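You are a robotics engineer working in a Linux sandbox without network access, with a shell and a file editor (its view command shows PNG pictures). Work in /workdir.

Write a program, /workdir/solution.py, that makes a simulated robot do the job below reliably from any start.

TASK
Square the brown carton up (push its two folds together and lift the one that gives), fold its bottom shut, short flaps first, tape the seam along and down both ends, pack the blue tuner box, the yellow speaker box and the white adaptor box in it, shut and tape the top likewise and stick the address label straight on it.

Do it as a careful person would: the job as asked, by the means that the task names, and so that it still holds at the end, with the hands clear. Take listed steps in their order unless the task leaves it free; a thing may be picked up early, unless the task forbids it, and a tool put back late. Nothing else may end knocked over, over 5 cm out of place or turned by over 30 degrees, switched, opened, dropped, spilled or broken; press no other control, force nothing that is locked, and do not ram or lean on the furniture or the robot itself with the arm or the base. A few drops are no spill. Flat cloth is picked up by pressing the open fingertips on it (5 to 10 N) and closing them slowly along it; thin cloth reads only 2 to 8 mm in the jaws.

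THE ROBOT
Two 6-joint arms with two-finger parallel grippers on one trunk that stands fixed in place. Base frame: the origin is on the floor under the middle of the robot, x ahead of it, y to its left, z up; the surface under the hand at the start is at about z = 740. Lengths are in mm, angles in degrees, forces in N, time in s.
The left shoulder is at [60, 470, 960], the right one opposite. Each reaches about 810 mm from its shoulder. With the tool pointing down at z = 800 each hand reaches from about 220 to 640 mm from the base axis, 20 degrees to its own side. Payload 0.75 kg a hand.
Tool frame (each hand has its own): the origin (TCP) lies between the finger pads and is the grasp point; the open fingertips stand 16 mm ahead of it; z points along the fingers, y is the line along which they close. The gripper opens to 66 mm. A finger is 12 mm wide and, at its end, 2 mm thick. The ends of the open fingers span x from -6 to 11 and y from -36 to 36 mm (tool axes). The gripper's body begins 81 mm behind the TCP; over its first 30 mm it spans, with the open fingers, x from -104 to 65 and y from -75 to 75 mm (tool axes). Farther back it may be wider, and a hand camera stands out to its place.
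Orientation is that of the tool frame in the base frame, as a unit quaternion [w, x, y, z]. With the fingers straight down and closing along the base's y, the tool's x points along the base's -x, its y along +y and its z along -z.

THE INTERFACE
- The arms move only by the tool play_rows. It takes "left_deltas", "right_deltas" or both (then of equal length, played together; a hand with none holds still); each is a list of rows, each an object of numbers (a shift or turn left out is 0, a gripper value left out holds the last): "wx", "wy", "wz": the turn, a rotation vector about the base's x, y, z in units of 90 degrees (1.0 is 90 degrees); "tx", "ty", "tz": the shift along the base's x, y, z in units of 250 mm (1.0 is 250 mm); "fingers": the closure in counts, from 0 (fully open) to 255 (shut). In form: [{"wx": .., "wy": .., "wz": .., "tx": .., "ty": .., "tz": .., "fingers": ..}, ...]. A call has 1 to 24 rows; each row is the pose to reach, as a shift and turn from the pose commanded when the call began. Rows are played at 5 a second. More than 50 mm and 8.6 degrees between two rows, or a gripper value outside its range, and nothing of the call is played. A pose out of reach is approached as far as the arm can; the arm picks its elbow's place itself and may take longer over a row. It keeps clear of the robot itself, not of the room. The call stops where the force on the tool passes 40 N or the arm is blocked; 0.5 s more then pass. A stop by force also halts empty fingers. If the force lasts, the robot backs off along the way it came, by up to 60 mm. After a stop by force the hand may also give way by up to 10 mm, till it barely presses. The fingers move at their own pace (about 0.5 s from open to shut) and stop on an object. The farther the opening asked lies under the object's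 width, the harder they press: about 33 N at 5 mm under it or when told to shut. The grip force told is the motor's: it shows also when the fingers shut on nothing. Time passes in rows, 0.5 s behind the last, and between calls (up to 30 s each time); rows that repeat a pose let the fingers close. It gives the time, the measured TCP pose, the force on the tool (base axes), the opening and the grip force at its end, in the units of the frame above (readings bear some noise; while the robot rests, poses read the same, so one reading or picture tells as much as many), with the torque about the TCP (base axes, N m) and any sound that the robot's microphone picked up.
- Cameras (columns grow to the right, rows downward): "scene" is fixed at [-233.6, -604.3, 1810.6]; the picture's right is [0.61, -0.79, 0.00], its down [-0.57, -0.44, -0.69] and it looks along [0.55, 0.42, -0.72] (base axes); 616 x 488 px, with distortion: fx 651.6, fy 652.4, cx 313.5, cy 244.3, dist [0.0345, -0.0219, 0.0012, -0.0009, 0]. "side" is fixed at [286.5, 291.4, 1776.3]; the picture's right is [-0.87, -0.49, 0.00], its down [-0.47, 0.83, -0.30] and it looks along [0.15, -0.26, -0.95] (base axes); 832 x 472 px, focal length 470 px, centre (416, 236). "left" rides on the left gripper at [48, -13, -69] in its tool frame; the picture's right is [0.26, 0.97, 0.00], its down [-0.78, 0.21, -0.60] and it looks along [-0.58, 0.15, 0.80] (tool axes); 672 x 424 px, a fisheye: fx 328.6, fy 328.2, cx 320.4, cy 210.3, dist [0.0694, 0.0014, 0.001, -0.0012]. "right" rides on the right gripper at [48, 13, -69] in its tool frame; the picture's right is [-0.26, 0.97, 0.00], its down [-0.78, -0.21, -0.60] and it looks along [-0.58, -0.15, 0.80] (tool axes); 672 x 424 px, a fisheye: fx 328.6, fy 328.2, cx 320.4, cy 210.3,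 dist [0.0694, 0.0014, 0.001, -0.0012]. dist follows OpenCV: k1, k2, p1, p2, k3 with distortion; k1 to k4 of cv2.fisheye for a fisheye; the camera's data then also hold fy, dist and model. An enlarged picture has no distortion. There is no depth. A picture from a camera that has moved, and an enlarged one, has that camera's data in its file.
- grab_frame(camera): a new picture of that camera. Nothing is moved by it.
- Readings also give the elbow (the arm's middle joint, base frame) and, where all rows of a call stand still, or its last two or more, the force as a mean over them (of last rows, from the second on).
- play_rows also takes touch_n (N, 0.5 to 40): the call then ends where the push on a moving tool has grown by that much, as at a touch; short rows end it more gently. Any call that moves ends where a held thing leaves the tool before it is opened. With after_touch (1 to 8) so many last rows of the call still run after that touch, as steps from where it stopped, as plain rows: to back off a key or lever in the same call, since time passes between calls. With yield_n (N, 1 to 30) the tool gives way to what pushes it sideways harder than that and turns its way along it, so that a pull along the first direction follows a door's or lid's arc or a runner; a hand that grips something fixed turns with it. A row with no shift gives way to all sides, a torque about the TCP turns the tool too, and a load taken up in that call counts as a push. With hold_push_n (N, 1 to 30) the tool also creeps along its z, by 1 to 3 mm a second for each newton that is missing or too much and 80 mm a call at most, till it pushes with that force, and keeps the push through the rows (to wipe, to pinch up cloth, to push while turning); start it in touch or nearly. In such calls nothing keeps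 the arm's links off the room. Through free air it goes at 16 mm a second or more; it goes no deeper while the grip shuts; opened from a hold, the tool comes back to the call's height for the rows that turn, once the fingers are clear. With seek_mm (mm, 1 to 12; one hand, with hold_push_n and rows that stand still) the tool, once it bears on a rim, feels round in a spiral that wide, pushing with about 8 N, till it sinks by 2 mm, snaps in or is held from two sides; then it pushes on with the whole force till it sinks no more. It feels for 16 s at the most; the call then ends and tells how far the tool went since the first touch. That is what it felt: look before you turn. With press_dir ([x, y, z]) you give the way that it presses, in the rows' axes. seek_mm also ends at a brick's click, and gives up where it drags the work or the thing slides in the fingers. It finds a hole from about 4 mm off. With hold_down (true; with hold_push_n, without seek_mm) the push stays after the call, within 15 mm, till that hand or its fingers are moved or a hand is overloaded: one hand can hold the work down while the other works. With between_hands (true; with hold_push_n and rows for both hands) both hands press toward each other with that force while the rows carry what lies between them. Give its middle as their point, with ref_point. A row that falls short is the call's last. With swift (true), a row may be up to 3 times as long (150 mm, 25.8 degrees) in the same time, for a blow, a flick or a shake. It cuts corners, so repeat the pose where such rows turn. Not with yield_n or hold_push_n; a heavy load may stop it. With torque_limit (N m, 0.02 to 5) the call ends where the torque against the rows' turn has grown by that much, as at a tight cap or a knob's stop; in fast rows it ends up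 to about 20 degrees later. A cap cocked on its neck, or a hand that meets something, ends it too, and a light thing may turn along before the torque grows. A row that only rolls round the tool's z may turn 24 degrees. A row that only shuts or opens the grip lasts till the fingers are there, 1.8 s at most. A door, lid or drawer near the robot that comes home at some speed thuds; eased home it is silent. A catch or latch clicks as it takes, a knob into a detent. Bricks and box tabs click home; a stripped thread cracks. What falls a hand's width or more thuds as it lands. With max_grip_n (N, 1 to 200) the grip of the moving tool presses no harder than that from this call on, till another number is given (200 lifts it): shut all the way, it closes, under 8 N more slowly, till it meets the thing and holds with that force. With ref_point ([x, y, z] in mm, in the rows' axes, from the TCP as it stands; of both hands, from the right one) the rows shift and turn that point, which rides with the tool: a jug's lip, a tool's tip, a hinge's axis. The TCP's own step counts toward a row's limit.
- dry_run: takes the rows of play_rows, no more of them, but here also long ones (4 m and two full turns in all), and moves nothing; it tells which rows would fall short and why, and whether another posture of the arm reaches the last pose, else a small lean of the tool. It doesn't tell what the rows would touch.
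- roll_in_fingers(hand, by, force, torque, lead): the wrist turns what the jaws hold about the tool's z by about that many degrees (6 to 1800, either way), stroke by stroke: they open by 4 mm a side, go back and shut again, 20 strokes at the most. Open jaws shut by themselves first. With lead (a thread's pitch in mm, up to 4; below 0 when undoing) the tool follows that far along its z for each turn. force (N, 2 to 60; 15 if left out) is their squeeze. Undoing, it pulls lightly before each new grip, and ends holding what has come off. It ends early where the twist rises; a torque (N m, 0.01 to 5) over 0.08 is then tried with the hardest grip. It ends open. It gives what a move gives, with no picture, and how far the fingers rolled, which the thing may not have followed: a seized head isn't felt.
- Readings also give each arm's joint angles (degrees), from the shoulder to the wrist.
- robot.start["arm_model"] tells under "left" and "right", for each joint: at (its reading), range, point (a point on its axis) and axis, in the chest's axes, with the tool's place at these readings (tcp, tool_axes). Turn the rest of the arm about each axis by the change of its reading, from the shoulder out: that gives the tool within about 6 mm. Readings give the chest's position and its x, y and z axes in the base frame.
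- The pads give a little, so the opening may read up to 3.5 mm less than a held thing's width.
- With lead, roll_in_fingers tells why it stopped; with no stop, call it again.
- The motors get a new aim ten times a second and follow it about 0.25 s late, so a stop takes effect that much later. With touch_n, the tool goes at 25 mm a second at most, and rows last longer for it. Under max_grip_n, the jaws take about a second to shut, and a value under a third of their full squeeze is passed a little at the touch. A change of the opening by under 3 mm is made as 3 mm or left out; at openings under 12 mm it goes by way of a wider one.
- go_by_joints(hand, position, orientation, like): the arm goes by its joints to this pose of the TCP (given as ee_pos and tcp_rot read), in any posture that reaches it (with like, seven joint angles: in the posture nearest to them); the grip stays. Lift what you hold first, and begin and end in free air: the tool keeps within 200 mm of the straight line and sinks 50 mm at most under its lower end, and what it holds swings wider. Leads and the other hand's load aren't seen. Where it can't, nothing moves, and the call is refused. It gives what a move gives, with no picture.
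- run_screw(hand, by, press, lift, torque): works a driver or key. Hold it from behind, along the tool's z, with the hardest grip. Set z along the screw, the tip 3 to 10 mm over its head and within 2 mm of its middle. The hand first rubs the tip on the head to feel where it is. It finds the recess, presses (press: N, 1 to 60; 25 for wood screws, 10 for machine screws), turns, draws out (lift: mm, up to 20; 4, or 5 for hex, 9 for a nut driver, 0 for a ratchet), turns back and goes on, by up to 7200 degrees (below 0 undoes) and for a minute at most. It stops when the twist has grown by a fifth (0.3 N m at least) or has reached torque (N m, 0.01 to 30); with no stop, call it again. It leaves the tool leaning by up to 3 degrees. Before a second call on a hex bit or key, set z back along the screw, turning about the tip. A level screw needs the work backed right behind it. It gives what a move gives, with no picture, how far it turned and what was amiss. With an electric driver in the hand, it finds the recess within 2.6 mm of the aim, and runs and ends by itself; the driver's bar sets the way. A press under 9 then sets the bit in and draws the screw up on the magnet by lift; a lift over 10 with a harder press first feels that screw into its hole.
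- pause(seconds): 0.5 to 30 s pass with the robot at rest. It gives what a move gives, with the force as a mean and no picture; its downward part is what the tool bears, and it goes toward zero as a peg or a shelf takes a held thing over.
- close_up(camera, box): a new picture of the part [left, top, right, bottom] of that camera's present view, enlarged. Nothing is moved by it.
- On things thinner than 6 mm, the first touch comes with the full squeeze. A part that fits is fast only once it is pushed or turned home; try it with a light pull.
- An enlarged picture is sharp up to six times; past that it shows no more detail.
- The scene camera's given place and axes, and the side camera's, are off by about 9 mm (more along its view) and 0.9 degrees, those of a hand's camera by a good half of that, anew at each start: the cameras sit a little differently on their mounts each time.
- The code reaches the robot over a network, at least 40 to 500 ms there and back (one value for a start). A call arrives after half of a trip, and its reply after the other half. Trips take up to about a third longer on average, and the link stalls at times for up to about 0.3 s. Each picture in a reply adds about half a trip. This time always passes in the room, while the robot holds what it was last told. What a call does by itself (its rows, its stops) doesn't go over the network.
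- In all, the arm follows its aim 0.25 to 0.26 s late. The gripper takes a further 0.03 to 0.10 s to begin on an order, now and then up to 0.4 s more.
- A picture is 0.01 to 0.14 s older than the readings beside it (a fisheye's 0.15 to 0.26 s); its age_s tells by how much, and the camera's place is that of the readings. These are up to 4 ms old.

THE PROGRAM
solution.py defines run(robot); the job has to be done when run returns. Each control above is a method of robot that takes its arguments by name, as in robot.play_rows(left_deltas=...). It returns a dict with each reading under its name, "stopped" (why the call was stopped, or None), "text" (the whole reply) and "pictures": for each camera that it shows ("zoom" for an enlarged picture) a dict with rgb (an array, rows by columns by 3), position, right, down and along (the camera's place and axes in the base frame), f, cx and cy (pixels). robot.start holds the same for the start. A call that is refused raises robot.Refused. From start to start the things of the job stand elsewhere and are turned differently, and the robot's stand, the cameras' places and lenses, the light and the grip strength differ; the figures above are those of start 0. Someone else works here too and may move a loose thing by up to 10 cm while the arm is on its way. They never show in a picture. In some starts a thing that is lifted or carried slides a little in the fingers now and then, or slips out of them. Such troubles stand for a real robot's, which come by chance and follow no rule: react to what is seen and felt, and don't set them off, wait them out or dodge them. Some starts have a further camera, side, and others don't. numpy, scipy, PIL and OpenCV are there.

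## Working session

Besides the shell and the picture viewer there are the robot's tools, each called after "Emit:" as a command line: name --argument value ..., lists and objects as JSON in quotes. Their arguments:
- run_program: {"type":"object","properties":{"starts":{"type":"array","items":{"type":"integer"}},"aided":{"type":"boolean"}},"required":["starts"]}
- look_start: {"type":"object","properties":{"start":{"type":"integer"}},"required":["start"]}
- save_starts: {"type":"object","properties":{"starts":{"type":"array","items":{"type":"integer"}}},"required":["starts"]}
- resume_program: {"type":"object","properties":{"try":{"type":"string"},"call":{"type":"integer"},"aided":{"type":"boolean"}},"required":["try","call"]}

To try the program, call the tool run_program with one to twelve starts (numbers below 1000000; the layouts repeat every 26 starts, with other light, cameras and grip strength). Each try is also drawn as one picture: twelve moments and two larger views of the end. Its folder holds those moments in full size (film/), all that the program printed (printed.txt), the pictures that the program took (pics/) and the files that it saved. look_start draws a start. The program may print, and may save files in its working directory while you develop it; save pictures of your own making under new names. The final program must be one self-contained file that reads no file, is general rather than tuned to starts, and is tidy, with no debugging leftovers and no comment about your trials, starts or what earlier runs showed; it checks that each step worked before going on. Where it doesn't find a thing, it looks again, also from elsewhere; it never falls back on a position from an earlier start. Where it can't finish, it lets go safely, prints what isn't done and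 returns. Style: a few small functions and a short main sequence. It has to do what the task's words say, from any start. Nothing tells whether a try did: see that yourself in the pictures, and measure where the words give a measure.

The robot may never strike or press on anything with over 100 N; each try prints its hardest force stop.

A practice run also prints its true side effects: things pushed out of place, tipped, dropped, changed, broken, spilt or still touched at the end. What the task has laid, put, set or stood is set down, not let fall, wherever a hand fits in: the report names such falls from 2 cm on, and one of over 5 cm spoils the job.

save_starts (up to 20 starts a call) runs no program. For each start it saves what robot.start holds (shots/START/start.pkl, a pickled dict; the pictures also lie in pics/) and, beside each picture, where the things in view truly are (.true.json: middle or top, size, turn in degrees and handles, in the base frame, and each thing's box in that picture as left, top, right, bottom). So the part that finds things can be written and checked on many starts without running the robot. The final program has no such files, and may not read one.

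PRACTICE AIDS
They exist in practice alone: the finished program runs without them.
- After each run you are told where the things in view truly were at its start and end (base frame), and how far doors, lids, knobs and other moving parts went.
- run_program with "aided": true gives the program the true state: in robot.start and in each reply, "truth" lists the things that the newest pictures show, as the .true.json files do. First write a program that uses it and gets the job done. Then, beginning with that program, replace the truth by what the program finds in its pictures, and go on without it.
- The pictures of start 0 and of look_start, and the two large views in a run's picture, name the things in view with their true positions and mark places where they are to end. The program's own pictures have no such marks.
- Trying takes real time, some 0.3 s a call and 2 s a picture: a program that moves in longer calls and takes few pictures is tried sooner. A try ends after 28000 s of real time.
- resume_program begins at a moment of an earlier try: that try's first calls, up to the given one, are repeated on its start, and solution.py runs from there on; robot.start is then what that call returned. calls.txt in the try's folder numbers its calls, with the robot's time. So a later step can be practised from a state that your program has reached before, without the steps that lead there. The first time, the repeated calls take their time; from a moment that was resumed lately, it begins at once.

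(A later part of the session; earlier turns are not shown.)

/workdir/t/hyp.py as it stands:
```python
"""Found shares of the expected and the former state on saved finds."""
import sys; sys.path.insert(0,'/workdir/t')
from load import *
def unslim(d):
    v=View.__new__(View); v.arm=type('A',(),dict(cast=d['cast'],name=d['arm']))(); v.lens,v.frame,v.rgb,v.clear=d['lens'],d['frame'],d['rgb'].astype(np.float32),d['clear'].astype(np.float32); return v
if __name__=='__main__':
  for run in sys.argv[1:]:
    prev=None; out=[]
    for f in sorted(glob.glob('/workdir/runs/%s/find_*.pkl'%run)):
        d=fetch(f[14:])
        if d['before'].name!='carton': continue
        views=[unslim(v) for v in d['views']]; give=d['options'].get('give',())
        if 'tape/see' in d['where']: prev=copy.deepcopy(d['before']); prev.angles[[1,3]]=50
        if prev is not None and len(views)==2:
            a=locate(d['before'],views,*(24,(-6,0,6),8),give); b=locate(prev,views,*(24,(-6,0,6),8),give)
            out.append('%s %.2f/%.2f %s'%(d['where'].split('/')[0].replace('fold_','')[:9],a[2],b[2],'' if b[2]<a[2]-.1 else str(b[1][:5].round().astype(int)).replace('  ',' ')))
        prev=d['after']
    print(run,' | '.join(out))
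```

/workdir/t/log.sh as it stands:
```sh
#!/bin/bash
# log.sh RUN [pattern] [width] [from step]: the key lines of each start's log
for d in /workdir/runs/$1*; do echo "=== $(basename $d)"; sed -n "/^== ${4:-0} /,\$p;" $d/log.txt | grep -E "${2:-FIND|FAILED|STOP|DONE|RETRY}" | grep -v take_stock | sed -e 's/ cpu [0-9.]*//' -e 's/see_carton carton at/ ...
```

View /workdir/runs/078_start48/film/04_81s.png

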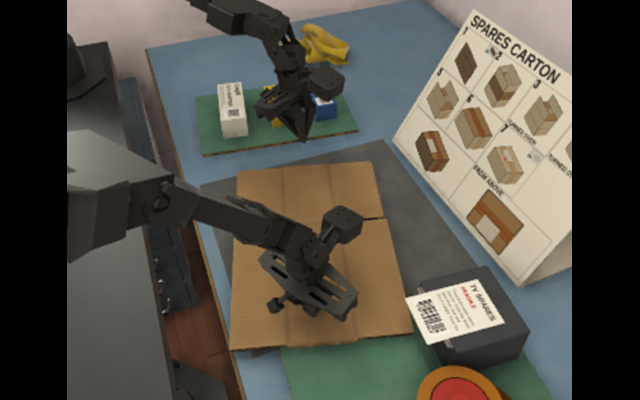

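```bash
cd /workdir; cat p/h_tape.py; bash t/log.sh 078_start35 "" 170 6 | head -60; ls runs/078_start35 runs/078_start35/film
```

```text
from g_flaps import *


# ---------------------------------------------------------------- taping

ROLLER = shift(139, -52, 2.5)
GUN_GRIP = hand([-45, -17, -21], 0, 0, 180)
HEAD_DOWN = pose(NONE, np.column_stack([-Z, -Y, -X]))
HEAD = np.array(ROLL + disc(ROLLER[:3, 3], 12.5, 48, 4) + [block([105, -36, 2.5], [70, 20, 47])])
PIVOT = 12 * Z
GUN_MASS = 0.37
SKEWS = 0, -5, 5, -9, 9


def take_gun(bot):
    """Takes the gun from above by its handle, near the roll. It then hangs head down between the fingertips."""
    right, gun = bot.right, bot.gun
    bot.find(gun, [right], offsets=CLOSE, enough=0.35)
    if bot.gun_place is None or not near(gun.frame, bot.gun_place, 45, 25):
        bot.gun_place = gun.frame
    pick = easiest((gun.frame @ GUN_GRIP @ rz(skew) for skew in SKEWS), lambda T: right.ease([up(T, 300), T]), 2)
    bot.travel(right, up(pick, 90), pick, gap=52)
    bot.confirm(gun, right, 52, offsets=CLOSE, enough=0.35)
    bot.move(right.to(up(pick, 45)), mm=20, free=True)
    bot.move(right.to(pick), mm=10, rest=1)
    bot.grip([right], 0, max_grip_n=200)
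    check(20 < right.gap < 36, 'the gun is not in the fingers')
    right.take(gun, drooped(0), GUN_MASS)
    bot.move(right.to(up(pick, 30)), mm=8)
    bot.move(right.to(up(pick, 300)), mm=14)
    bot.move(right.to(poised(75)), deg=5, free=True)
    bot.bend_over(right, deg=4)


def level_gun(bot, backdrop):
    """Held lightly, the gun keeps near the plumb line; the hand is tipped round it till the gun sits about square in it."""
    right, tipped, force = bot.right, 5, 12
    upright = pose(-50 * bot.carton.frame[:3, 0]) @ rolling(bot, -140, 55, 90)
    bot.travel(right, upright @ about(PIVOT, ry(-tipped)), bend=-1, deg=4)
    for _ in range(18):
        bot.move(right.to(upright @ about(PIVOT, ry(-tipped))), deg=2, rest=4, max_grip_n=force)
        droop = droop_of(right.grasp) if see_gun_in_hand(bot, backdrop) else 5
        if -14 < droop < -2:
            break
        before, tipped = tipped, np.clip(tipped + min(droop + 7, 20), -25, 45)
        force = max(force - (tipped == before), 7)
    bot.grip([right], 0, max_grip_n=200)
    check(-17 < droop < -1, 'the gun does not settle in the fingers')


def drooped(droop, slide=6.0):
    """The gun's frame in the tool, pivoted and slid by this much between the fingertips."""
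    return about(PIVOT, ry(-droop)) @ shift(slide) @ inv(GUN_GRIP)


def droop_of(grasp):
    return bearing(grasp[0, 0], grasp[2, 0])


def slide_of(grasp):
    return GUN_GRIP[0, 3] - put(inv(grasp), PIVOT)[0]


def note_grasp(arm, grasp):
    arm.grasp, arm.tip = grasp, put(grasp, ROLLER[:3, 3])


def see_gun_in_hand(bot, backdrop, slid=28):
    """The gun slides and pivots between the fingertips. The camera of the hand on the flaps sees it edge-on,
    as what has the tape's colour and is not in the backdrop. Tells whether it was seen."""
    left, right = bot.arms
    check(right.holds, 'the gun has slipped out')
    view = bot.look(left)
    view.clear, tool = left.past_fingers, inv(view.frame) @ right.at()
    like = view.like(TAPE, GLOSSY_TAPE) * np.clip(norm(view.rgb - backdrop.rgb, axis=2) / 25, 0, 1)
    grasps = [drooped(droop, slide_of(right.grasp)) for droop in range(-32, 53, 4)]
    slides = np.mgrid[-slid:slid + 1:4.0, 0:1, -12:13:4].reshape(3, -1).T
    scores = np.array([standing_out([view], [like], [put(tool @ grasp, HEAD)], [slides @ (tool @ grasp)[:3, :3].T], 4) for grasp in grasps])
    droop, slide = np.unravel_index(scores.argmax(), scores.shape)

    def refined(x):
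        return grasps[droop] @ pose(slides[slide] + [x[0], 0, x[1]]) @ ry(x[2])
    x, found = fit([view], [like], lambda x: [put(tool @ refined(x), HEAD)], (0.1 + slid / 6, 5, 3), (8, 5, 3), spacing=3)
    if found > 0.4:
        note_grasp(right, refined(x))
    return found > 0.4


def feel_gun_in_hand(bot):
    """While the roller bears on the carton, the hand's height tells how far the gun has slid."""
    right = bot.right
    gun = right.at() @ right.grasp
    note_grasp(right, inv(right.at()) @ up(gun, bot.carton.place()[2] + TOP + 13 - (gun @ ROLLER)[2, 3]))


def rolling(bot, along, height, slope, wrung=0.0):
    """The hand's pose that puts the roller here over the seam, the handle at this slope, and wrings it against the grip."""
    return bot.carton.frame @ shift(0, along, TOP + height) @ rx(slope - 90) @ HEAD_DOWN @ inv(bot.right.grasp @ ROLLER) @ rz(wrung)


def roll(bot, *stations, push=None, **options):
    force = None if push is None else push[0] * bot.carton.frame[:3, 1] + push[1] * Z
    bot.move(bot.right.to(*(rolling(bot, *station) for station in stations), push=force), **options)


def unwring(bot, *station):
    """Each wringing leaves the gun a little farther out of the fingers."""
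    roll(bot, station, push=(0, 0), mm=6, deg=4)
    note_grasp(bot.right, bot.right.grasp @ shift(6.5))


def tape_end(bot, way, slope, first, last):
    """Rolls along an end wall, pressing this way, till the tape is heard to run: harder and to either side if need be."""
    frame, along = bot.carton.frame, -136 * way
    bot.heard = []
    for aside, harder in ((-4, 0), (-4, 4), (-15, 4), (8, 4)):
        bot.carton.frame = frame @ shift(aside)
        roll(bot, (along - 8 * way, first, slope), push=(0, 0), mm=6, deg=4)
        roll(bot, (along, first, slope, 3 * way), push=(3.5 * way, 0), mm=3, deg=2)
        roll(bot, (along, first, slope, (14 + harder) * way), push=(5.5 * way, 0), deg=2.5, rest=1)
        roll(bot, (along, last, slope, (18 + harder) * way), push=(6 * way, 0), mm=5, rest=1)
        bot.carton.frame = frame
        if bot.heard.count('rip') > 1:
            return
        unwring(bot, along - 6 * way, last, slope)
    raise Trouble('the tape does not stick to the end wall')


def tape_first_end(bot, backdrop):
    bot.travel(bot.right, *(rolling(bot, *s) for s in ((-175, 40, 90), (-155, -42, 94), (0, 16, 90), (137, 4, 40), (135, -44, 40, -14))), bend=-1, deg=4)
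    check(see_gun_in_hand(bot, backdrop), 'the gun is not to be seen in the hand')
    roll(bot, (-165, -26, 94), (-152, -42, 94), mm=10, deg=4, free=True)
    tape_end(bot, 1, 94, -42, -7)
    unwring(bot, -139, -7, 92)
    roll(bot, (-142, 10, 90), (-140, 40, 90), mm=7, rest=2)
    see_gun_in_hand(bot, backdrop, slid=0)


def pinning(frame, height):
    """The shut left fingers on the back flap, out of the gun's way."""
    return frame @ hand([64, 20, TOP + height], 204, 55)


def tape_top(bot):
    """Along the seam; halfway the tape holds the flaps, and the left hand moves aside to hold the carton.
    A roller that has caught on the first edge twists the gun, which pries the fingers open."""
    frame, (left, right) = bot.carton.frame, bot.arms
    straight = right.gap
    bot.heard = []
    for start in (-109, -100, -90):
        roll(bot, (start, 36, 90), push=(0, 0), mm=7)
        roll(bot, (start, 12, 90), push=(0, -9), mm=4, rest=1)
        feel_gun_in_hand(bot)
        roll(bot, (start, 14, 90), (start + 38, 14, 90), push=(1.5, -9), mm=5)
        if right.gap < straight + 1.5:
            break
        roll(bot, (-135, 18, 90), (-140, 40, 90), push=(0, 0), mm=6)
    roll(bot, (-10, 14, 90), mm=10)
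    check(bot.heard.count('rip') > 1, 'the tape does not stick to the seam')
    bot.move(left.to(holding(frame, 15), holding(frame, 45, 110), push=NONE), mm=12)
    bot.travel(left, pinning(frame, 40), pinning(frame, 0), gap=0)
    bot.move(left.to(pinning(frame, 0), push=-14 * Z), mm=8)
    roll(bot, (90, 14, 90), mm=8)
    feel_gun_in_hand(bot)
    roll(bot, (115, 14, 86), mm=8)


def tape_last_end(bot):
    """Over the edge, down the end wall, and the blade tipped into the tape."""
    roll(bot, (126, 18, 82), (142, 14, 76), push=(0, 0), mm=4)
    roll(bot, (143, 6, 55), (142, -10, 40), mm=6, deg=4, rest=1)
    tape_end(bot, -1, 38, -11, -41)
    roll(bot, (134, -40, 48, -14), (136, -40, 58, -12), mm=6, deg=2)
    roll(bot, (142, -36, 52), push=(0, 0), deg=3)
    roll(bot, (158, -32, 50), (156, 50, 60), (60, 125, 85), mm=10, deg=4)
    check('snap' in bot.heard, 'the tape is not cut')


def lay_gun(bot):
    """Back on its place: head first, and then the handle down in an arc about the head."""
    right, gun = bot.right, bot.gun
    gun.frame = bot.gun_place
    held_at = GUN_GRIP[:3, 3] - slide_of(right.grasp) * X
    right.tip = TIP * Z
    bot.travel(right, poised(75), mm=25, deg=5, max_grip_n=200)
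    right.grasp = drooped(45, slide_of(right.grasp))
    spots = [put(about([153, -17, -29], ry(angle)), held_at) - TIP * Z for angle in (48, 40, 30, 20, 10, 0)]
    arc = easiest(([gun.frame @ hand(spot, skew, 0, 180) for spot in spots] for skew in SKEWS), lambda arc: right.ease([up(arc[0], 120), *arc]), 2)
    bot.travel(right, up(arc[0], 120), *arc, mm=25)
    bot.move(right.to(up(arc[0], 30)), mm=15, free=True)
    with contextlib.suppress(Trouble):
        bot.move(right.to(*arc), mm=8)
    bot.grip([right], 52)
    right.take(None)
    bot.move(right.to(up(right.goal(), 100)), mm=20)


def run_tape(bot):
    """One strip from end wall to end wall. If that goes wrong, the left hand stays on the flaps for the next try."""
    left, right = bot.arms
    if not near(left.goal(), holding(bot.carton.frame, 0), 40, 20):
        hold_shut(bot)
    see_shut(bot)
    try:
        take_gun(bot)
        backdrop = bot.look(left)
        level_gun(bot, backdrop)
        tape_first_end(bot, backdrop)
        tape_top(bot)
        tape_last_end(bot)
        bot.move(left.to(pinning(bot.carton.frame, 40), push=NONE), mm=10)
        bot.travel(left, PARK, gap=OPEN)
    except Trouble:
        bot.withdraw(right)
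        raise
    finally:
        if right.holds:
            attempt(lay_gun, bot)


def tape(bot):
    bot.carton.angles[LONG] = 48
    with changing(bot, upper=88):
        attempt(run_tape, bot)
    check(min(bot.carton.angles[1:5]) > 75, 'the tape does not hold the flaps shut')
=== 078_start35
#171 see_shut/C [404 -5 877] yaw 55.2 mv [0 1 0][0 0 1] [88 88 88 88 88 0] f 0.98 0.69 | te [-1 -2 0] wall [88] b:90 94 90 94
#173 run_tape/take_gun tape gun at [501 -364 777] yaw -7.5 mv [3 3 0][0 0 0] [] f 0.73 | 
#176 take_gun/confirm tape gun at [501 -364 777] yaw -7.4 mv [0 0 0][0 0 0] [] f 0.84 | te [-1 -1 0] yaw 0.4 tilt 0
#234 t516 run_tape/level_gun r tip[533 -125 1178] e[1 2 0][0 0 0] gap0.0/23  STOP stopped in row 1 (right hand): the held thing left the tool
RETRY run_tape again: stopped in row 1 (right hand): the held thing left the tool
#244 see_shut/C [401 -5 877] yaw 54.3 mv [-3 0 0][0 0 -1] [88 88 88 88 88 0] f 0.94 0.65 | te [-1 -2 -1] wall [88] b:86 94 86 93
#256 run_tape/take_gun tape gun at [548 -133 777] yaw -124.9 mv [0 0 0][0 0 0] [] f 0.12 0.20 0.32 0.07 0.15 0.16 0.09 0.30 0.30 0.00 0.01 0.05 0.00 0.09 0.22 0.00 0.06 0
RETRY run_tape again: the tape gun is not to be f
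#260 see_shut/C [400 -5 877] yaw 54.1 mv [-1 0 0][0 0 0] [88 88 88 88 88 0] f 0.92 0.64 | te [0 -2 -1] wall [88] b:83 94 84 93
#272 run_tape/take_gun tape gun at [548 -133 777] yaw -124.9 mv [0 0 0][0 0 0] [] f 0.13 0.20 0.33 0.15 0.14 0.18 0.08 0.30 0.32 0.00 0.02 0.08 0.00 0.06 0.17 0.00 0.07 0
#284 see/C [401 -5 877] yaw 54.8 mv [1 0 0][0 0 1] [88 53 95 53 95 0] f 0.76 0.84 | te [-1 -2 -1] wall [88] b:54 94 54 93
RETRY tape again: the tape gun is not to be f
#289 see_shut/C [400 -3 877] yaw 55.5 mv [-1 2 0][0 0 1] [88 88 88 88 88 0] f 0.98 0.67 | te [-2 -2 0] wall [88] b:90 94 90 93
#301 run_tape/take_gun tape gun at [548 -133 777] yaw -124.9 mv [0 0 0][0 0 0] [] f 0.14 0.19 0.33 0.08 0.14 0.20 0.10 0.31 0.36 0.00 0.03 0.03 0.00 0.11 0.21 0.00 0.07 0
RETRY run_tape again: the tape gun is not to be f
#305 see_shut/C [400 -3 877] yaw 55.5 mv [0 0 0][0 0 0] [88 88 88 88 88 0] f 0.99 0.67 | te [-2 -2 0] wall [88] b:90 94 90 93
#317 run_tape/take_gun tape gun at [548 -133 777] yaw -124.9 mv [0 0 0][0 0 0] [] f 0.13 0.18 0.33 0.08 0.15 0.18 0.10 0.30 0.33 0.00 0.05 0.07 0.00 0.10 0.21 0.00 0.07 0
RETRY run_tape again: the tape gun is not to be f
#321 see_shut/C [400 -3 877] yaw 55.4 mv [0 0 0][0 0 0] [88 88 88 88 88 0] f 1.00 0.68 | te [-2 -2 0] wall [88] b:90 94 90 93
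#333 run_tape/take_gun tape gun at [548 -133 777] yaw -124.9 mv [0 0 0][0 0 0] [] f 0.12 0.19 0.33 0.11 0.14 0.18 0.09 0.30 0.30 0.00 0.03 0.09 0.00 0.10 0.16 0.00 0.06 0
#344 see/C [395 2 877] yaw 56.1 mv [-5 4 0][0 0 1] [88 53 94 53 95 0] f 0.75 0.84 | te [-1 -2 -1] wall [88] b:54 94 54 93
RETRY tape again: the tape gun is not to be f
#349 see_shut/C [395 3 877] yaw 56.3 mv [0 1 0][0 0 0] [88 88 88 88 88 0] f 0.98 0.66 | te [-1 -2 0] wall [88] b:90 94 90 93
#361 run_tape/take_gun tape gun at [548 -133 777] yaw -124.9 mv [0 0 0][0 0 0] [] f 0.12 0.18 0.32 0.10 0.15 0.19 0.10 0.28 0.36 0.00 0.04 0.06 0.00 0.10 0.21 0.00 0.06 0
RETRY run_tape again: the tape gun is not to be f
#365 see_shut/C [395 2 877] yaw 56.2 mv [0 -1 0][0 0 0] [88 88 88 88 88 0] f 0.98 0.66 | te [-1 -1 0] wall [88] b:90 94 90 93
#377 run_tape/take_gun tape gun at [548 -133 777] yaw -124.9 mv [0 0 0][0 0 0] [] f 0.13 0.19 0.34 0.11 0.14 0.20 0.07 0.29 0.32 0.00 0.04 0.07 0.00 0.07 0.22 0.00 0.08 0
RETRY run_tape again: the tape gun is not to be f
#381 see_shut/C [395 3 877] yaw 56.3 mv [0 1 0][0 0 0] [88 88 88 88 88 0] f 0.99 0.66 | te [-1 -2 0] wall [88] b:90 94 90 93
#393 run_tape/take_gun tape gun at [548 -133 777] yaw -124.9 mv [0 0 0][0 0 0] [] f 0.12 0.18 0.32 0.07 0.14 0.20 0.09 0.29 0.31 0.00 0.03 0.07 0.00 0.06 0.22 0.00 0.07 0
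#404 see/C [392 9 877] yaw 58.3 mv [-3 6 0][0 0 2] [88 53 94 53 94 0] f 0.79 0.87 | te [-1 -1 -1] wall [88] b:54 94 54 93
RETRY tape again: the tape gun is not to be f
#409 see_shut/C [391 9 877] yaw 58.5 mv [-1 0 0][0 0 0] [88 88 88 88 88 0] f 1.00 0.65 | te [-1 -1 0] wall [88] b:90 94 90 93
#421 run_tape/take_gun tape gun at [548 -133 777] yaw -124.9 mv [0 0 0][0 0 0] [] f 0.15 0.19 0.32 0.12 0.15 0.20 0.13 0.30 0.21 0.00 0.02 0.10 0.00 0.11 0.21 0.00 0.07 0
RETRY run_tape again: the tape gun is not to be f
#425 see_shut/C [392 10 877] yaw 58.5 mv [1 0 0][0 0 0] [88 88 88 88 88 0] f 0.98 0.65 | te [-1 -1 0] wall [88] b:90 94 90 93
#437 run_tape/take_gun tape gun at [548 -133 777] yaw -124.9 mv [0 0 0][0 0 0] [] f 0.15 0.31 0.31 0.08 0.15 0.20 0.08 0.29 0.34 0.00 0.02 0.08 0.00 0.07 0.21 0.00 0.07 0
RETRY run_tape again: the tape gun is not to be f
#441 see_shut/C [392 9 877] yaw 58.5 mv [0 0 0][0 0 0] [88 88 88 88 88 0] f 0.99 0.66 | te [-1 -1 0] wall [88] b:90 94 90 93
#453 run_tape/take_gun tape gun at [548 -133 777] yaw -124.9 mv [0 0 0][0 0 0] [] f 0.12 0.18 0.33 0.09 0.15 0.22 0.10 0.30 0.30 0.00 0.03 0.11 0.00 0.11 0.21 0.00 0.07 0
#464 see/C [386 17 877] yaw 60.6 mv [-5 8 0][0 0 2] [88 53 94 53 94 0] f 0.81 0.86 | te [-1 -2 -1] wall [88] b:54 94 54 93
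FAILED 6 tape Trouble('the tape gun is not to be f') attempt:33/tape:1574/attempt:33/run_tape:1555/take_gun:1368/find:1845/find:866
RETRY failed in tape Trouble('the tape gun is not to be f')
runs/078_start35:
calls.txt
film
film.png
find_031.pkl
find_040.pkl
find_058.pkl
find_075.pkl
find_094.pkl
find_111.pkl
find_123.pkl
find_136.pkl
find_150.pkl
find_164.pkl
find_171.pkl
find_173.pkl
find_176.pkl
find_244.pkl
find_256.pkl
find_260.pkl
find_272.pkl
find_284.pkl
find_289.pkl
find_301.pkl
find_305.pkl
find_317.pkl
find_321.pkl
find_333.pkl
find_344.pkl
find_349.pkl
find_361.pkl
find_365.pkl
find_377.pkl
find_381.pkl
find_393.pkl
find_404.pkl
find_409.pkl
find_421.pkl
find_425.pkl
find_437.pkl
find_441.pkl
find_453.pkl
find_464.pkl
gun_193.pkl
gun_197.pkl
gun_201.pkl
gun_205.pkl
gun_209.pkl
gun_213.pkl
gun_217.pkl
gun_221.pkl
gun_225.pkl
gun_229.pkl
gun_233.pkl
log.txt
peek_021.jpg
peek_059.jpg
peek_076.jpg
peek_112.jpg
peek_137.jpg
peek_165.jpg
peek_465.jpg
pics
printed.txt
solution.py
step_1.pkl
step_2.pkl
step_3.pkl
step_4.pkl
step_5.pkl
step_6.pkl
steps.txt

runs/078_start35/film:
00_0s.png
01_29s.png
02_97s.png
03_127s.png
04_181s.png
05_228s.png
06_322s.png
07_402s.png
08_556s.png
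09_689s.png
10_900s.png
11_965s.png
```

```bash
cd /workdir; sed -n '/^  #177 /,/^  #240 /p' runs/078_start35/log.txt | cut -c1-190; cat t/gl.sh
```

```text
  #177 t439 run_tape/take_gun r tip[454 -376 800] e[0 -1 -1][0 0 0] gap52.0/0 q[13 24 106 0 50 -159]  
  #178 t440 run_tape/take_gun r tip[454 -376 756] e[0 -1 0][0 0 0] gap52.0/0 q[13 30 107 0 43 -159]  
  #179 t442 take_gun/grip r tip[454 -377 755] e[0 -2 -1][0 0 0] gap21.8/33 q[13 30 107 0 43 -159]  
  #180 t444 run_tape/take_gun r tip[458 -376 788] e[3 -1 2][0 0 0] gap21.8/33 q[13 26 106 0 48 -159]  
  #181 t449 run_tape/take_gun r tip[456 -376 1054] e[1 -1 -2][0 0 0] gap21.8/33 q[13 10 76 0 95 -159]  
  #182 t453 run_tape/take_gun r tip[380 -404 1063] e[1 1 0][0 0 0] gap21.8/33 q[12 -12 99 0 84 -72]  
  #183 t457 run_tape/take_gun r tip[314 -425 1040] e[0 0 0][0 0 0] gap21.8/33 q[10 -30 120 0 75 0]  
  #184 t461 bend_over/travel r tip[458 -401 1173] e[-1 -2 -2][0 1 0] gap21.8/33 q[10 -30 120 0 21 1]  
  #185 t463 take_gun/bend_over r tip[472 -398 1238] e[0 0 -3][0 1 0] gap21.8/33 q[10 -30 120 -2 3 3]  
  #186 t464 take_gun/bend_over r tip[471 -398 1270] e[0 0 -3][0 1 0] gap21.8/33 q[10 -30 120 -2 -5 2]  
  #187 t466 take_gun/bend_over r tip[459 -401 1323] e[0 -1 -1][0 0 0] gap21.8/32 q[10 -30 120 1 -20 -1]  
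  #189 t470 level_gun/travel r tip[534 -124 1172] e[1 2 -3][0 0 0] gap21.8/33 q[26 9 100 -55 -37 51]  
  #190 t472 run_tape/level_gun r tip[532 -122 1174] e[0 4 -2][0 0 1] gap21.9/14 q[26 9 99 -55 -38 52]  
GUN #193 run_tape/level_gun tcp in gun [-37.4 -16.7  26.2] droop -2.7 twist -0.8 roller [177.8  32.8  15.4] (est [190.   35.   -6.5])
    roller in carton [ -10.2 -138.9   66.5] False 0.24 est droop 0.0 tcp [-51. -17.  -4.]
  #194 t476 run_tape/level_gun r tip[534 -125 1174] e[2 2 -2][0 0 0] gap21.9/14 q[26 13 102 -37 -50 35]  
GUN #197 run_tape/level_gun tcp in gun [-37.9 -17.1  25.8] droop -5.7 twist -0.0 roller [178.3  34.8   5.5] (est [190.   35.   -6.5])
    roller in carton [  15.7 -140.    70.3] False 0.18 est droop 0.0 tcp [-51. -17.  -4.]
  #198 t480 run_tape/level_gun r tip[534 -125 1176] e[2 2 -1][0 0 0] gap21.9/13 q[27 19 102 -27 -65 26]  
GUN #201 run_tape/level_gun tcp in gun [-34.4 -16.7  25.9] droop -18.7 twist -0.5 roller [172.1  33.8 -33.4] (est [190.   35.   -6.5])
    roller in carton [  13.5 -141.8   71.2] False 0.21 est droop 0.0 tcp [-51. -17.  -4.]
  #202 t484 run_tape/level_gun r tip[533 -125 1176] e[1 2 -2][0 0 0] gap21.9/14 q[29 26 98 -20 -79 22]  
GUN #205 run_tape/level_gun tcp in gun [-30.  -16.5  25.6] droop -32.7 twist -0.8 roller [155.2  33.3 -71.8] (est [157.5  35.  -71.8])
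    roller in carton [   7.8 -141.2   70.4] True 0.55 est droop -31.4 tcp [-32.9 -17.   23.4]
  #206 t490 run_tape/level_gun r tip[534 -126 1176] e[1 0 0][0 0 0] gap21.9/14 q[26 12 102 -37 -50 35]  
GUN #209 run_tape/level_gun tcp in gun [-31.7 -16.1  25.5] droop -32.3 twist -0.7 roller [157.   33.8 -71.7] (est [140.1  35.  -59.5])
    roller in carton [ -65.9 -141.6   70.5] True 0.45 est droop -26.4 tcp [-12.9 -17.   11.6]
  #210 t495 run_tape/level_gun r tip[533 -125 1176] e[1 1 1][0 0 0] gap21.9/14 q[25 7 96 -74 -31 70]  
GUN #213 run_tape/level_gun tcp in gun [-31.7 -16.8  24.6] droop -32.7 twist -0.3 roller [155.7  34.4 -73.6] (est [140.1  35.  -59.5])
    roller in carton [-122.2 -141.5   94.6] False 0.37 est droop -26.4 tcp [-12.9 -17.   11.6]
  #214 t499 run_tape/level_gun r tip[534 -126 1174] e[2 0 -1][0 0 0] gap21.9/14 q[26 10 101 -48 -41 45]  
GUN #217 run_tape/level_gun tcp in gun [-33.2 -16.2  26.4] droop -31.6 twist -0.6 roller [159.5  34.1 -70. ] (est [140.1  35.  -59.5])
    roller in carton [ -86.8 -142.6   73.4] False 0.30 est droop -26.4 tcp [-12.9 -17.   11.6]
  #218 t503 run_tape/level_gun r tip[533 -126 1175] e[1 1 -1][0 0 0] gap21.9/14 q[27 14 103 -33 -55 31]  
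GUN #221 run_tape/level_gun tcp in gun [-33.  -16.9  25.7] droop -32.0 twist -0.5 roller [158.5  33.8 -71.4] (est [140.1  35.  -59.5])
    roller in carton [ -51.8 -141.3   65.9] False 0.08 est droop -26.4 tcp [-12.9 -17.   11.6]
  #222 t507 run_tape/level_gun r tip[533 -125 1177] e[1 2 -1][0 0 0] gap21.9/14 q[28 21 101 -25 -70 25]  
GUN #225 run_tape/level_gun tcp in gun [-30.9 -15.9  25.9] droop -32.1 twist -0.4 roller [156.5  35.1 -70.5] (est [140.1  35.  -59.5])
    roller in carton [ -13.9 -139.5   67.8] False 0.24 est droop -26.4 tcp [-12.9 -17.   11.6]
  #226 t511 run_tape/level_gun r tip[533 -125 1176] e[1 2 -2][0 0 0] gap21.9/14 q[30 29 96 -18 -83 21]  
GUN #229 run_tape/level_gun tcp in gun [-30.6 -16.6  26.1] droop -33.2 twist -0.8 roller [155.3  33.1 -73.1] (est [140.1  35.  -59.5])
    roller in carton [  20.1 -142.    72.8] False 0.27 est droop -26.4 tcp [-12.9 -17.   11.6]
  #230 t514 run_tape/level_gun r tip[533 -125 1177] e[1 2 -1][0 0 0] gap22.8/13 q[30 29 96 -18 -83 21]  
GUN #233 run_tape/level_gun tcp in gun [-92.7 -56.5  37.2] droop -53.4 twist 30.9 roller [ 144.7   81.4 -165.4] (est [140.1  35.  -59.5])
    roller in carton [-52.5 -94.   15.8] False 0.15 est droop -26.4 tcp [-12.9 -17.   11.6]
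  #234 t516 run_tape/level_gun r tip[533 -125 1178] e[1 2 0][0 0 0] gap0.0/23 q[30 29 96 -18 -83 21]  STOP stopped in row 1 (right hand): the held thing left the tool; the commanded pose is 
  #235 t518 run_tape/withdraw r tip[532 -126 1180] e[-1 0 2][0 0 0] gap0.0/23 q[30 29 96 -18 -83 21]  
  #236 t519 run_tape/withdraw r tip[519 -143 1177] e[-3 -3 16][1 -2 0] gap0.0/23 q[29 27 100 -19 -88 20]  
  #237 t521 run_tape/withdraw r tip[519 -143 1225] e[-3 -3 15][1 -1 0] gap0.0/23 q[29 22 98 -19 -81 23]  
  #238 t523 run_tape/withdraw r tip[518 -143 1277] e[-4 -3 16][1 -2 0] gap0.0/23 q[29 18 94 -19 -73 25]  
RETRY run_tape again: stopped in row 1 (right hand): the held thing left the tool; the commanded pose is now the measured one
  #239 t526 bend_over/travel r tip[456 -402 1338] e[-3 -3 13][0 -2 0] gap0.0/23 q[9 -30 119 -5 -20 5]  
  #240 t528 travel/bend_over r tip[471 -399 1258] e[-1 -1 1][0 0 0] gap0.0/23 q[10 -30 120 8 -2 -8]  
#!/bin/bash
# gl.sh RUN: gun looks
for d in /workdir/runs/$1*; do echo $(basename $d); grep -A1 -E "^GUN|^FELT|^RETRY" $d/log.txt | grep -E "^GUN|roller in|^FELT|^RETRY" | sed -e 's/GUN #//' -e 's/run_tape\///' -e 's/tcp in gun//' -e 's/ twist [-0-9.]*//' -e 's/roller \[[^]]*\] (est [^)]*)//' -e 's/  */ /g' -e 's/tape_first_end/1st/;s/level_gun/lev/' | awk '/roller in/{sub(/ roller in carton/,""); print $0; next} /^[0-9]/{printf "%s", $0; next} {print substr($0,1,60)}' | cut -c1-125; done
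```

View /workdir/runs/078_start35/film/08_556s.png

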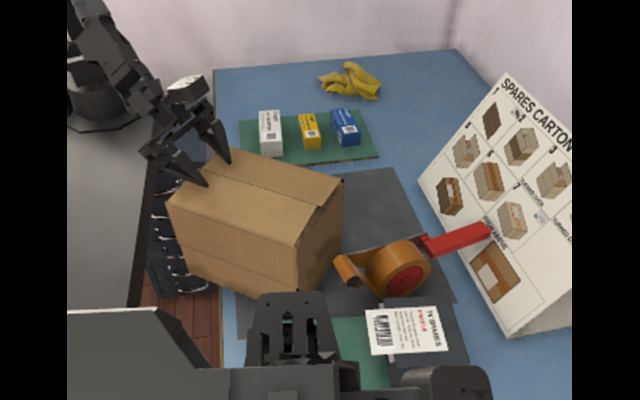

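```bash
cd /workdir; for d in runs/07[38]_start*; do echo -n "$(basename $d) "; grep -A1 "^GUN" $d/log.txt | awk '/^GUN/{g=$0; getline; n=split(g,a," "); c=substr(a[2],2)+0; if (c>last+40) print g, $0; last=c}' | sed -e 's/run_tape\/level_gun//' -e 's/roller \[[^]]*\] (est [^)]*)//' -e 's/roller in carton//' -e 's/  */ /g' | cut -c1-150 | tr '\n' '|' | sed 's/|/\n            /'; echo; done; cat t/sv.py; cat t/hook.py | sed -n '/def .*gun/,/^def [a-f]/p' | head -50
```

```text
073_start27 GUN #173 tcp in gun [-48. -21.7 -13.8] droop 22.4 twist -1.4 [ 29.8 -146.4 66.3] True 0.57 est droop 21.7 tcp [-53.4 -17. -3.9]
            GUN #458 tcp in gun [-48.3 -21.6 -10.3] droop 17.1 twist -0.9 [ 15.8 -146.4 64.1] True 0.66 est droop 16.0 tcp [-53.8 -17. -0.9]|
073_start29 GUN #187 tcp in gun [-52. -6.7 -0.7] droop 17.8 twist 0.1 [ 27.9 -130.1 65.1] True 0.63 est droop 16.7 tcp [-51.9 -17. 4. ]
            GUN #526 tcp in gun [-50.9 -7. -0.7] droop 12.9 twist 0.6 [ 12.5 -127.5 61.5] True 0.69 est droop 11.1 tcp [-51.1 -17. 0.1]|
073_start30 GUN #187 tcp in gun [-49.9 -20.8 -9.5] droop 15.7 twist 0.3 [ 13.5 -141.9 61.7] True 0.77 est droop 13.6 tcp [-52.1 -17. -5. ]
            GUN #474 tcp in gun [-48.7 -20.1 -9.6] droop 18.9 twist 0.7 [ 22.6 -138.3 67.6] True 0.68 est droop 17.1 tcp [-51.1 -17. -3.5]|
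073_start32 GUN #185 tcp in gun [-52.6 -18. 0.5] droop 6.3 twist -0.1 [ -5.2 -138.1 55.7] False 0.36 est droop 0.0 tcp [-51. -17. -4.]
            GUN #473 tcp in gun [-51.6 -18. 1. ] droop 16.5 twist -0.2 [ 25.8 -139. 63.4] True 0.68 est droop 15.6 tcp [-52.7 -17. 0.2]|
073_start33 GUN #187 tcp in gun [-53.3 -22.2 -3. ] droop 26.3 twist -0.5 [ 52.5 -146.5 74.4] True 0.53 est droop 26.1 tcp [-51.8 -17. -3.9]
            GUN #494 tcp in gun [-50.6 -21.3 -2.2] droop 19.8 twist -0.2 [ 32.6 -143.1 68.5] True 0.60 est droop 16.6 tcp [-49.6 -17. 3.9]|
073_start37 GUN #185 tcp in gun [-50.9 -12.1 -2.9] droop 4.8 twist -0.2 [ -14.1 -134.8 53.8] True 0.51 est droop 5.2 tcp [-28.2 -17. -2.8]
            GUN #490 tcp in gun [-52.3 -12.3 -4.7] droop 16.3 twist 0.4 [ 19.3 -133. 61.5] True 0.69 est droop 15.5 tcp [-48.4 -17. -5.1]|
073_start38 GUN #184 tcp in gun [-47.6 -19.2 -13.9] droop 17.5 twist -0.2 [ 14.3 -142.3 63.9] True 0.79 est droop 16.6 tcp [-52.4 -17. -3.3]
            GUN #477 tcp in gun [-48. -18. -14.8] droop 20.7 twist -0.6 [ 22.3 -141.4 67. ] True 0.64 est droop 18.4 tcp [-52.9 -17. -0.1]|
073_start41 GUN #186 tcp in gun [-51.6 -18.9 -6.1] droop 15.7 twist -0.8 [ 15.9 -143.3 61.7] True 0.64 est droop 12.8 tcp [-30.4 -17. 9.1]
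            GUN #474 tcp in gun [-51.2 -19. -5.4] droop 12.3 twist -0.6 [ 5.6 -142. 58.9] True 0.65 est droop 10.8 tcp [-52.5 -17. 3.5]|
073_start44 GUN #193 tcp in gun [-51.2 -15.6 -8.5] droop 19.0 twist -0.1 [ 24.6 -139.3 63. ] True 0.83 est droop 18.2 tcp [-53.3 -17. -4.8]
            
073_start54 GUN #191 tcp in gun [-51.5 -20.6 -10.5] droop 20.1 twist -0.8 [ 28.3 -143.9 63.6] True 0.59 est droop 18.5 tcp [-55.6 -17. -0. ]
            GUN #476 tcp in gun [-51.3 -20.4 -10.8] droop 11.5 twist -0.1 [ 1.3 -143.8 55.7] True 0.82 est droop 10.7 tcp [-54.5 -17. -4.4]|
078_start34 GUN #192 tcp in gun [-48.4 -15.9 -1.9] droop 1.3 twist -0.2 [ -24.4 -139.3 57.5] True 0.65 est droop 1.6 tcp [-49.9 -17. 2.5]
            GUN #489 tcp in gun [-46.9 -16.2 -1.1] droop -0.3 twist -0.1 [ -30.4 -136.4 57.1] True 0.62 est droop -0.1 tcp [-48. -17. 4.5]|
078_start35 GUN #193 tcp in gun [-37.4 -16.7 26.2] droop -2.7 twist -0.8 [ -10.2 -138.9 66.5] False 0.24 est droop 0.0 tcp [-51. -17. -4.]
            
078_start38 GUN #185 tcp in gun [-48.2 -19.7 -13.3] droop 15.7 twist -0.5 [ 8.4 -143.2 60.8] True 0.84 est droop 16.1 tcp [-52.6 -17. -4.8]
            GUN #461 tcp in gun [-47.2 -18.5 -14.2] droop 21.2 twist -0.4 [ 23.7 -141.5 67.5] True 0.64 est droop 20.4 tcp [-52.2 -17. -3.3]|
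078_start39 GUN #192 tcp in gun [-51.5 -19.1 -4.9] droop 17.7 twist -0.5 [ 23.8 -143.6 64.9] True 0.69 est droop 16.8 tcp [-52.2 -17. 0.9]
            GUN #489 tcp in gun [-54. -18.5 -2.6] droop 6.8 twist -0.4 [ -8.8 -143.1 51.7] True 0.63 est droop 7.3 tcp [-55.2 -17. -2.3]|
078_start40 GUN #183 tcp in gun [-51.1 -14. -0.9] droop 22.5 twist -0.5 [ 42.6 -138.5 71. ] True 0.60 est droop 19.3 tcp [-52.2 -17. 7.1]
            GUN #455 tcp in gun [-46.7 -14.5 3.2] droop 1.8 twist -0.4 [ -21.2 -138. 57.1] True 0.63 est droop 1.2 tcp [-48.4 -17. 3.8]|
078_start42 GUN #186 tcp in gun [-49.3 -17.4 -9.9] droop 21.5 twist -0.8 [ 31.8 -140.6 67.6] True 0.57 est droop 18.5 tcp [-52.8 -17. 6.7]
            GUN #482 tcp in gun [-47.5 -17. -12.1] droop 17.6 twist -0.3 [ 14. -139.8 63.1] True 0.74 est droop 15.5 tcp [-50.8 -17. -0.4]|
078_start44 GUN #194 tcp in gun [-50.6 -17.5 -7. ] droop 12.8 twist -0.4 [ 7.2 -139.6 57. ] True 0.89 est droop 11.9 tcp [-52.5 -17. -4.5]
            GUN #479 tcp in gun [-52.3 -16.1 -8.2] droop 20.4 twist -0.3 [ 30.3 -138.7 62.6] True 0.72 est droop 19.5 tcp [-54.1 -17. -3.5]|
078_start46 GUN #190 tcp in gun [-49.2 -20.1 -11.6] droop 23.7 twist -0.8 [ 34.5 -144.4 71.2] True 0.70 est droop 23.4 tcp [-53.6 -17. -8.7]
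            GUN #480 tcp in gun [-54. -19.1 -11.4] droop 10.7 twist -1.2 [ -2.5 -143.6 52.2] True 0.82 est droop 10.8 tcp [-57.7 -17. -7.5]|
078_start47 GUN #193 tcp in gun [-55.6 -13.9 7.2] droop 19.9 twist 0.1 [ 43.7 -133.9 67.1] True 0.53 est droop 19.3 tcp [-53. -17. 5.4]
            GUN #479 tcp in gun [-55.3 -13.7 7.7] droop 18.4 twist 0.7 [ 37.7 -133.5 64.7] True 0.62 est droop 17.5 tcp [-53.6 -17. 6.1]|
078_start48 
"""sv.py RUN/CALL ...: own and side views of the gun in hand -> /tmp/m.png"""
import sys; sys.path.insert(0,'/workdir/t')
from hyp import *
rows=[]
for a in sys.argv[1:]:
    run,n=a.split('/'); d=fetch('%s/gun_%03d.pkl'%(run,int(n))); rows.append(np.hstack([d['view']['rgb'],d['side']['rgb']]))
im=np.vstack(rows)
cv2.imwrite('/tmp/m.png',cv2.resize(im,None,fx=.85,fy=.85,interpolation=cv2.INTER_AREA)[...,::-1])
def gun_truth(bot):
    g = bot.robot.truth.get('red tape gun')
    if not g:
        return None
    I = inv(bot.right.at())
    c, k = put(I, g['centre']), put(I, g['handles'][0])
    turn = lambda x: rz(x[1]) @ ry(-x[0]) @ rx(180)
    x = least_squares(lambda x: put(turn(x), unit([93.5, 17, 0])) - unit(c - k), [0, 0]).x
    T = pose(c) @ turn(x)
    say('GUN #%d %s tcp in gun %s droop %.1f twist %.1f roller %s (est %s)' % (bot.robot.calls, where(), inv(T)[:3, 3], *x, (T @ ROLLER)[:3, 3], (bot.right.grasp @ ROLLER)[:3, 3]))
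    return T


see_gun0 = see_gun_in_hand
def see_gun_in_hand(bot, *a, **k):
    before = bot.right.grasp
    ok = see_gun0(bot, *a, **k)
    side, view = bot.look(bot.left), bot.look(bot.right)
    T = gun_truth(bot)
    if SAVE:
        keep('gun_%03d.pkl' % bot.robot.calls, dict(backdrop=slim(a[0]), view=slim(view), side=slim(side), tool=bot.right.at(), carton=bot.carton.frame, grasp=bot.right.grasp, truth=bot.robot.truth.get('red tape gun'), before=before, true=T, mount=bot.right.mount, gap=bot.right.gap, where=where()))
    if T is not None:
        say('    roller in carton', put(inv(bot.carton.frame) @ bot.right.at() @ T @ ROLLER, NONE) - TOP * Z, ok, '%.2f' % FOUND[0], 'est droop %.1f tcp' % droop_of(bot.right.grasp), inv(bot.right.grasp)[:3, 3])
    return ok


fit0, FOUND = fit, [0]
def fit(*a, **k):
def feel_gun_in_hand(bot):
    before = bot.right.tip
    feel0(bot)
    say('FELT', bot.right.tip - before)


def peek(bot, p=None, mm=280):
    for cam in ('scene',):
        c = bot.cams[cam]
        v = np.array([c['right'], c['down'], c['along']]) @ ((bot.carton.place() if p is None else p) - c['position'])
        u, r = v[:2] / v[2] * c['f'] + [c['cx'], c['cy']], mm * c['f'] / v[2]
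        h, w = c['shape'][:2]
        box = np.clip([u[0] - r, u[1] - .75 * r, u[0] + r, u[1] + .75 * r], 0, [w, h, w, h]).round().astype(int).tolist()
        try:
            rgb = bot.robot.close_up(camera=cam, box=box)['pictures']['zoom']['rgb']
            cv2.imwrite('peek_%03d.jpg' % bot.robot.calls, rgb[..., ::-1])
        except bot.robot.Refused:
            pass
    say('PEEK #%d %s %s' % (bot.robot.calls, where(), carton_truth(bot)))


def resumed(robot):
```

```bash
cd /workdir; cat p/c_see.py
```

```text
from b_arm import *


# ---------------------------------------------------------------- seeing

EDGES = np.array([(i, i | bit) for i in range(8) for bit in (1, 2, 4) if not i & bit])

# A colour is a range of tones (log red/green, log green/blue, log brightness) from lit to shaded, and a tolerance.
BROWN = (0.20, 0.31, 5.0), (0.33, 0.55, 4.0), (0.09, 0.14, 1.2)
BLUE = (-0.31, -0.34, 4.9), (-0.48, -0.47, 4.2), (0.13, 0.12, 0.9)
YELLOW = (0.16, 0.8, 5.1), (0.2, 1.1, 4.4), (0.1, 0.25, 1.0)
WHITE = (0.01, 0.03, 5.6), (0.02, 0.06, 4.9), (0.09, 0.09, 0.35)
PAPER = (0.01, 0.01, 5.7), (0.01, 0.01, 5.3), (0.09, 0.07, 0.35)
RED = (0.5, 0.0, 4.9), (1.05, 0.12, 4.2), (0.25, 0.14, 1.0)
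TAPE = (0.38, 0.68, 4.9), (0.43, 0.82, 4.2), (0.1, 0.18, 1.0)
GLOSSY_TAPE = (0.3, 0.22, 4.6), (0.46, 0.8, 4.1), (0.11, 0.16, 1.0)
GREEN = (-0.30, 0.12, 4.8), (-0.38, 0.15, 4.2), (0.12, 0.1, 1.0)


def sample(image, pixels):
    flat = pixels.astype(np.float32).reshape(-1, 2)
    padded = np.pad(flat, ((0, 1000 - len(flat) % 1000), (0, 0))).reshape(-1, 1000, 2)
    values = cv2.remap(image, padded, None, cv2.INTER_LINEAR)
    return values.reshape(-1, *image.shape[2:])[:len(flat)].reshape(pixels.shape[:-1] + image.shape[2:])


class View:
    """A hand camera's picture, with the joint readings that it was taken at."""

    def __init__(self, picture, arm, other):
        self.arm, self.lens = arm, {key: picture[key] for key in ('f', 'fy', 'cx', 'cy', 'dist')}
        self.reading = arm.ik(camera_pose(picture) @ inv(arm.given_mount), arm.reading)
        if self.reading is None:
            self.reading = arm.reading
        self.rgb = cv2.GaussianBlur(picture['rgb'].astype(np.float32), (0, 0), 0.7)
        self.others = other.balls(other.reading + other.offset)
        self.settle()

    def settle(self):
        """Works out where the camera truly was, and masks what the robot hides."""
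        self.frame = self.arm.fk(self.reading + self.arm.offset) @ self.arm.mount
        self.clear = np.pad(np.ones(np.subtract(self.rgb.shape[:2], 4), np.float32), 2) * self.arm.past_fingers
        for centre, radius in zip(self.local(self.others[:, :3]), self.others[:, 3]):
            if centre[2] > 0:
                cv2.circle(self.clear, self.project(centre).astype(int).tolist(), int(1.3 * radius * self.lens['f'] / norm(centre)), 0, -1)

    def local(self, points):
        return put(inv(self.frame), points)

    def project(self, points):
        """Pixels of points in the camera's own frame."""
        k, lens = self.lens['dist'], self.lens
        radius = np.hypot(points[..., 0], points[..., 1]) + 1e-9
        angle = np.arctan2(radius, points[..., 2])
        square = np.minimum(angle, 1.5) ** 2
        scale = angle * (1 + square * (k[0] + square * (k[1] + square * (k[2] + square * k[3])))) / radius
        return points[..., :2] * scale[..., None] * [lens['f'], lens['fy']] + [lens['cx'], lens['cy']]

    def shows(self, points):
        """For each point, whether it lies in the picture and the robot doesn't hide it."""
        return sample(self.clear, self.project(self.local(points))) > 0.99

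    def tones(self):
        log = np.log(self.rgb + 8)
        return np.stack([log[..., 0] - log[..., 1], log[..., 1] - log[..., 2], log.mean(2)], 2) - self.arm.cast

    def like(self, *colours):
        """For each pixel, from 0 to 1, how well it matches one of these colours."""
        tones, best = self.tones(), 0
        for lit, shaded, tolerance in colours:
            off, span = (tones - lit) / tolerance, np.subtract(shaded, lit) / tolerance
            off -= np.clip(off @ span / (span @ span), 0, 1)[..., None] * span
            best = np.maximum(best, np.exp(-(off ** 2).sum(2)))
        return best.astype(np.float32)


def on_edges(solid, spots):
    corners = solid.reshape(-1, 3)
    first, second, share = spots
    return corners[first] + (corners[second] - corners[first]) * share[:, None]


def outline(view, solid, spacing):
    """Spots on the outline of a solid in the camera's frame, with their pixels and outward normals."""
    corners = solid.reshape(-1, 3)
    ends = (EDGES + 8 * np.arange(len(solid))[:, None, None]).reshape(-1, 2)
    counts = np.round(norm(corners[ends[:, 0]] - corners[ends[:, 1]], axis=1) / spacing).astype(int)
    spots = (*np.repeat(ends, counts, 0).T, np.concatenate([(np.arange(n) + 0.5) / max(n, 1) for n in counts]))
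    points = on_edges(solid, spots)
    aside = np.cross(points, corners[spots[1]] - corners[spots[0]])
    aside *= norm(points, axis=1, keepdims=True) / (norm(aside, axis=1, keepdims=True) + 1e-9) / view.lens['f']
    hit = np.array([np.isfinite(first_hit(points + pixels * aside, solid)) for pixels in (-2, -0.3, 0.3, 2)])
    keep = (hit[0] == hit[1]) & (hit[2] == hit[3]) & (hit[1] != hit[2])
    points, aside = points[keep], (aside * np.where(hit[1], 1, -1)[:, None])[keep]
    pixels = view.project(points)
    normals = view.project(points + aside) - pixels
    return tuple(part[keep] for part in spots), pixels, normals / norm(normals, axis=1, keepdims=True)


def find_edges(view, like, solid, reach, spacing):
    """Where the picture has an edge of the right colour within `reach` pixels of the outline."""
    spots, pixels, normals = outline(view, solid, spacing)
    steps = np.arange(-reach - 3, reach + 3.01, 0.5)
    lines = pixels[:, None] + normals[:, None] * steps[:, None]
    alike, clear, rgb = sample(like, lines), sample(view.clear, lines), sample(view.rgb, lines)
    strength = (norm(rgb[:, 8:-4] - rgb[:, 4:-8], axis=2) * np.clip(alike[:, :-12] - alike[:, 12:], 0, 1)
                * clear[:, :-12] * clear[:, 12:])
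    best = strength.argmax(1)
    good = np.nonzero((strength.max(1) > 5) & (best > 0) & (best < strength.shape[1] - 1))[0]
    before, peak, after = (strength[good, best[good] + i] for i in (-1, 0, 1))
    offsets = steps[6 + best[good]] + 0.25 * (before - after) / (before - 2 * peak + after - 1e-9)
    visible = (sample(view.clear, pixels) > 0.99).sum()
    return tuple(part[good] for part in spots), pixels[good] + normals[good] * offsets[:, None], normals[good], visible


def misses(view, solid, edges):
    spots, pixels, normals, _ = edges
    return ((view.project(on_edges(solid, spots)) - pixels) * normals).sum(1)


def adjust(views, model, edges, x, sigma, scale):
    """Least squares on the edges found, with little weight on those that miss by more than `scale` pixels."""
    def cost(x):
        off = np.concatenate([misses(*each) for each in zip(views, model(x), edges)]) / scale
        return np.r_[0.5 * np.sign(off) * np.sqrt(np.log1p(off ** 2)), x / sigma]
    return least_squares(cost, x, x_scale=sigma, max_nfev=12).x


def fit(views, likes, model, sigma, reaches, x=None, spacing=8.0):
    """Varies x by about sigma till the solids of model(x), one for each view, lie on the edges seen.
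    Gives x and the share of the visible outline that was found."""
    sigma = np.array(sigma, float)
    x = np.zeros(len(sigma)) if x is None else x
    for reach in reaches:
        edges = [find_edges(*each, reach, spacing) for each in zip(views, likes, model(x))]
        x = adjust(views, model, edges, x, sigma, max(0.7, reach / 5))
    found = sum((np.abs(misses(*each)) < 2).sum() for each in zip(views, model(x), edges))
    return x, found / max(sum(each[3] for each in edges), 25)


def contrast(view, like, solid, shifts, cell):
    """For each shift of the solid, how much of its outline parts this colour from another, and how much is in view."""
    spots, _, normals = outline(view, solid, max(cell, 1.5) * 1.5)
    points = on_edges(solid, spots)
    pixels = view.project(points + shifts[:, None])
    across = normals * (1 + 0.7 * cell * view.lens['f'] / norm(points, axis=1, keepdims=True))
    clear = sample(view.clear, pixels - across) * sample(view.clear, pixels + across)
    return np.array([((sample(like, pixels - across) - sample(like, pixels + across)) * clear).sum(1), clear.sum(1), clear.sum(1) * 0 + len(points)])


def standing_out(views, likes, solids, shifts, cell):
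    parted, clear, whole = sum(contrast(*each, cell) for each in zip(views, likes, solids, shifts))
    return parted / (clear + 0.2 * whole + 1)


def search(views, likes, solid, frame, span, turns, cell):
    """The level shift and turn of a frame at which the solid stands out best."""
    steps = np.arange(-int(span / cell), int(span / cell) + 1) * cell
    shifts = np.array([(x, y, 0) for x in steps for y in steps])
    best = -np.inf, frame
    for turn in turns:
        turned = about(frame[:3, 3], rz(turn)) @ frame
        score = standing_out(views, likes, [view.local(put(turned, solid)) for view in views], [shifts @ view.frame[:3, :3] for view in views], cell)
        if score.max() > best[0]:
            best = score.max(), pose(shifts[score.argmax()]) @ turned
    return best[1]
```

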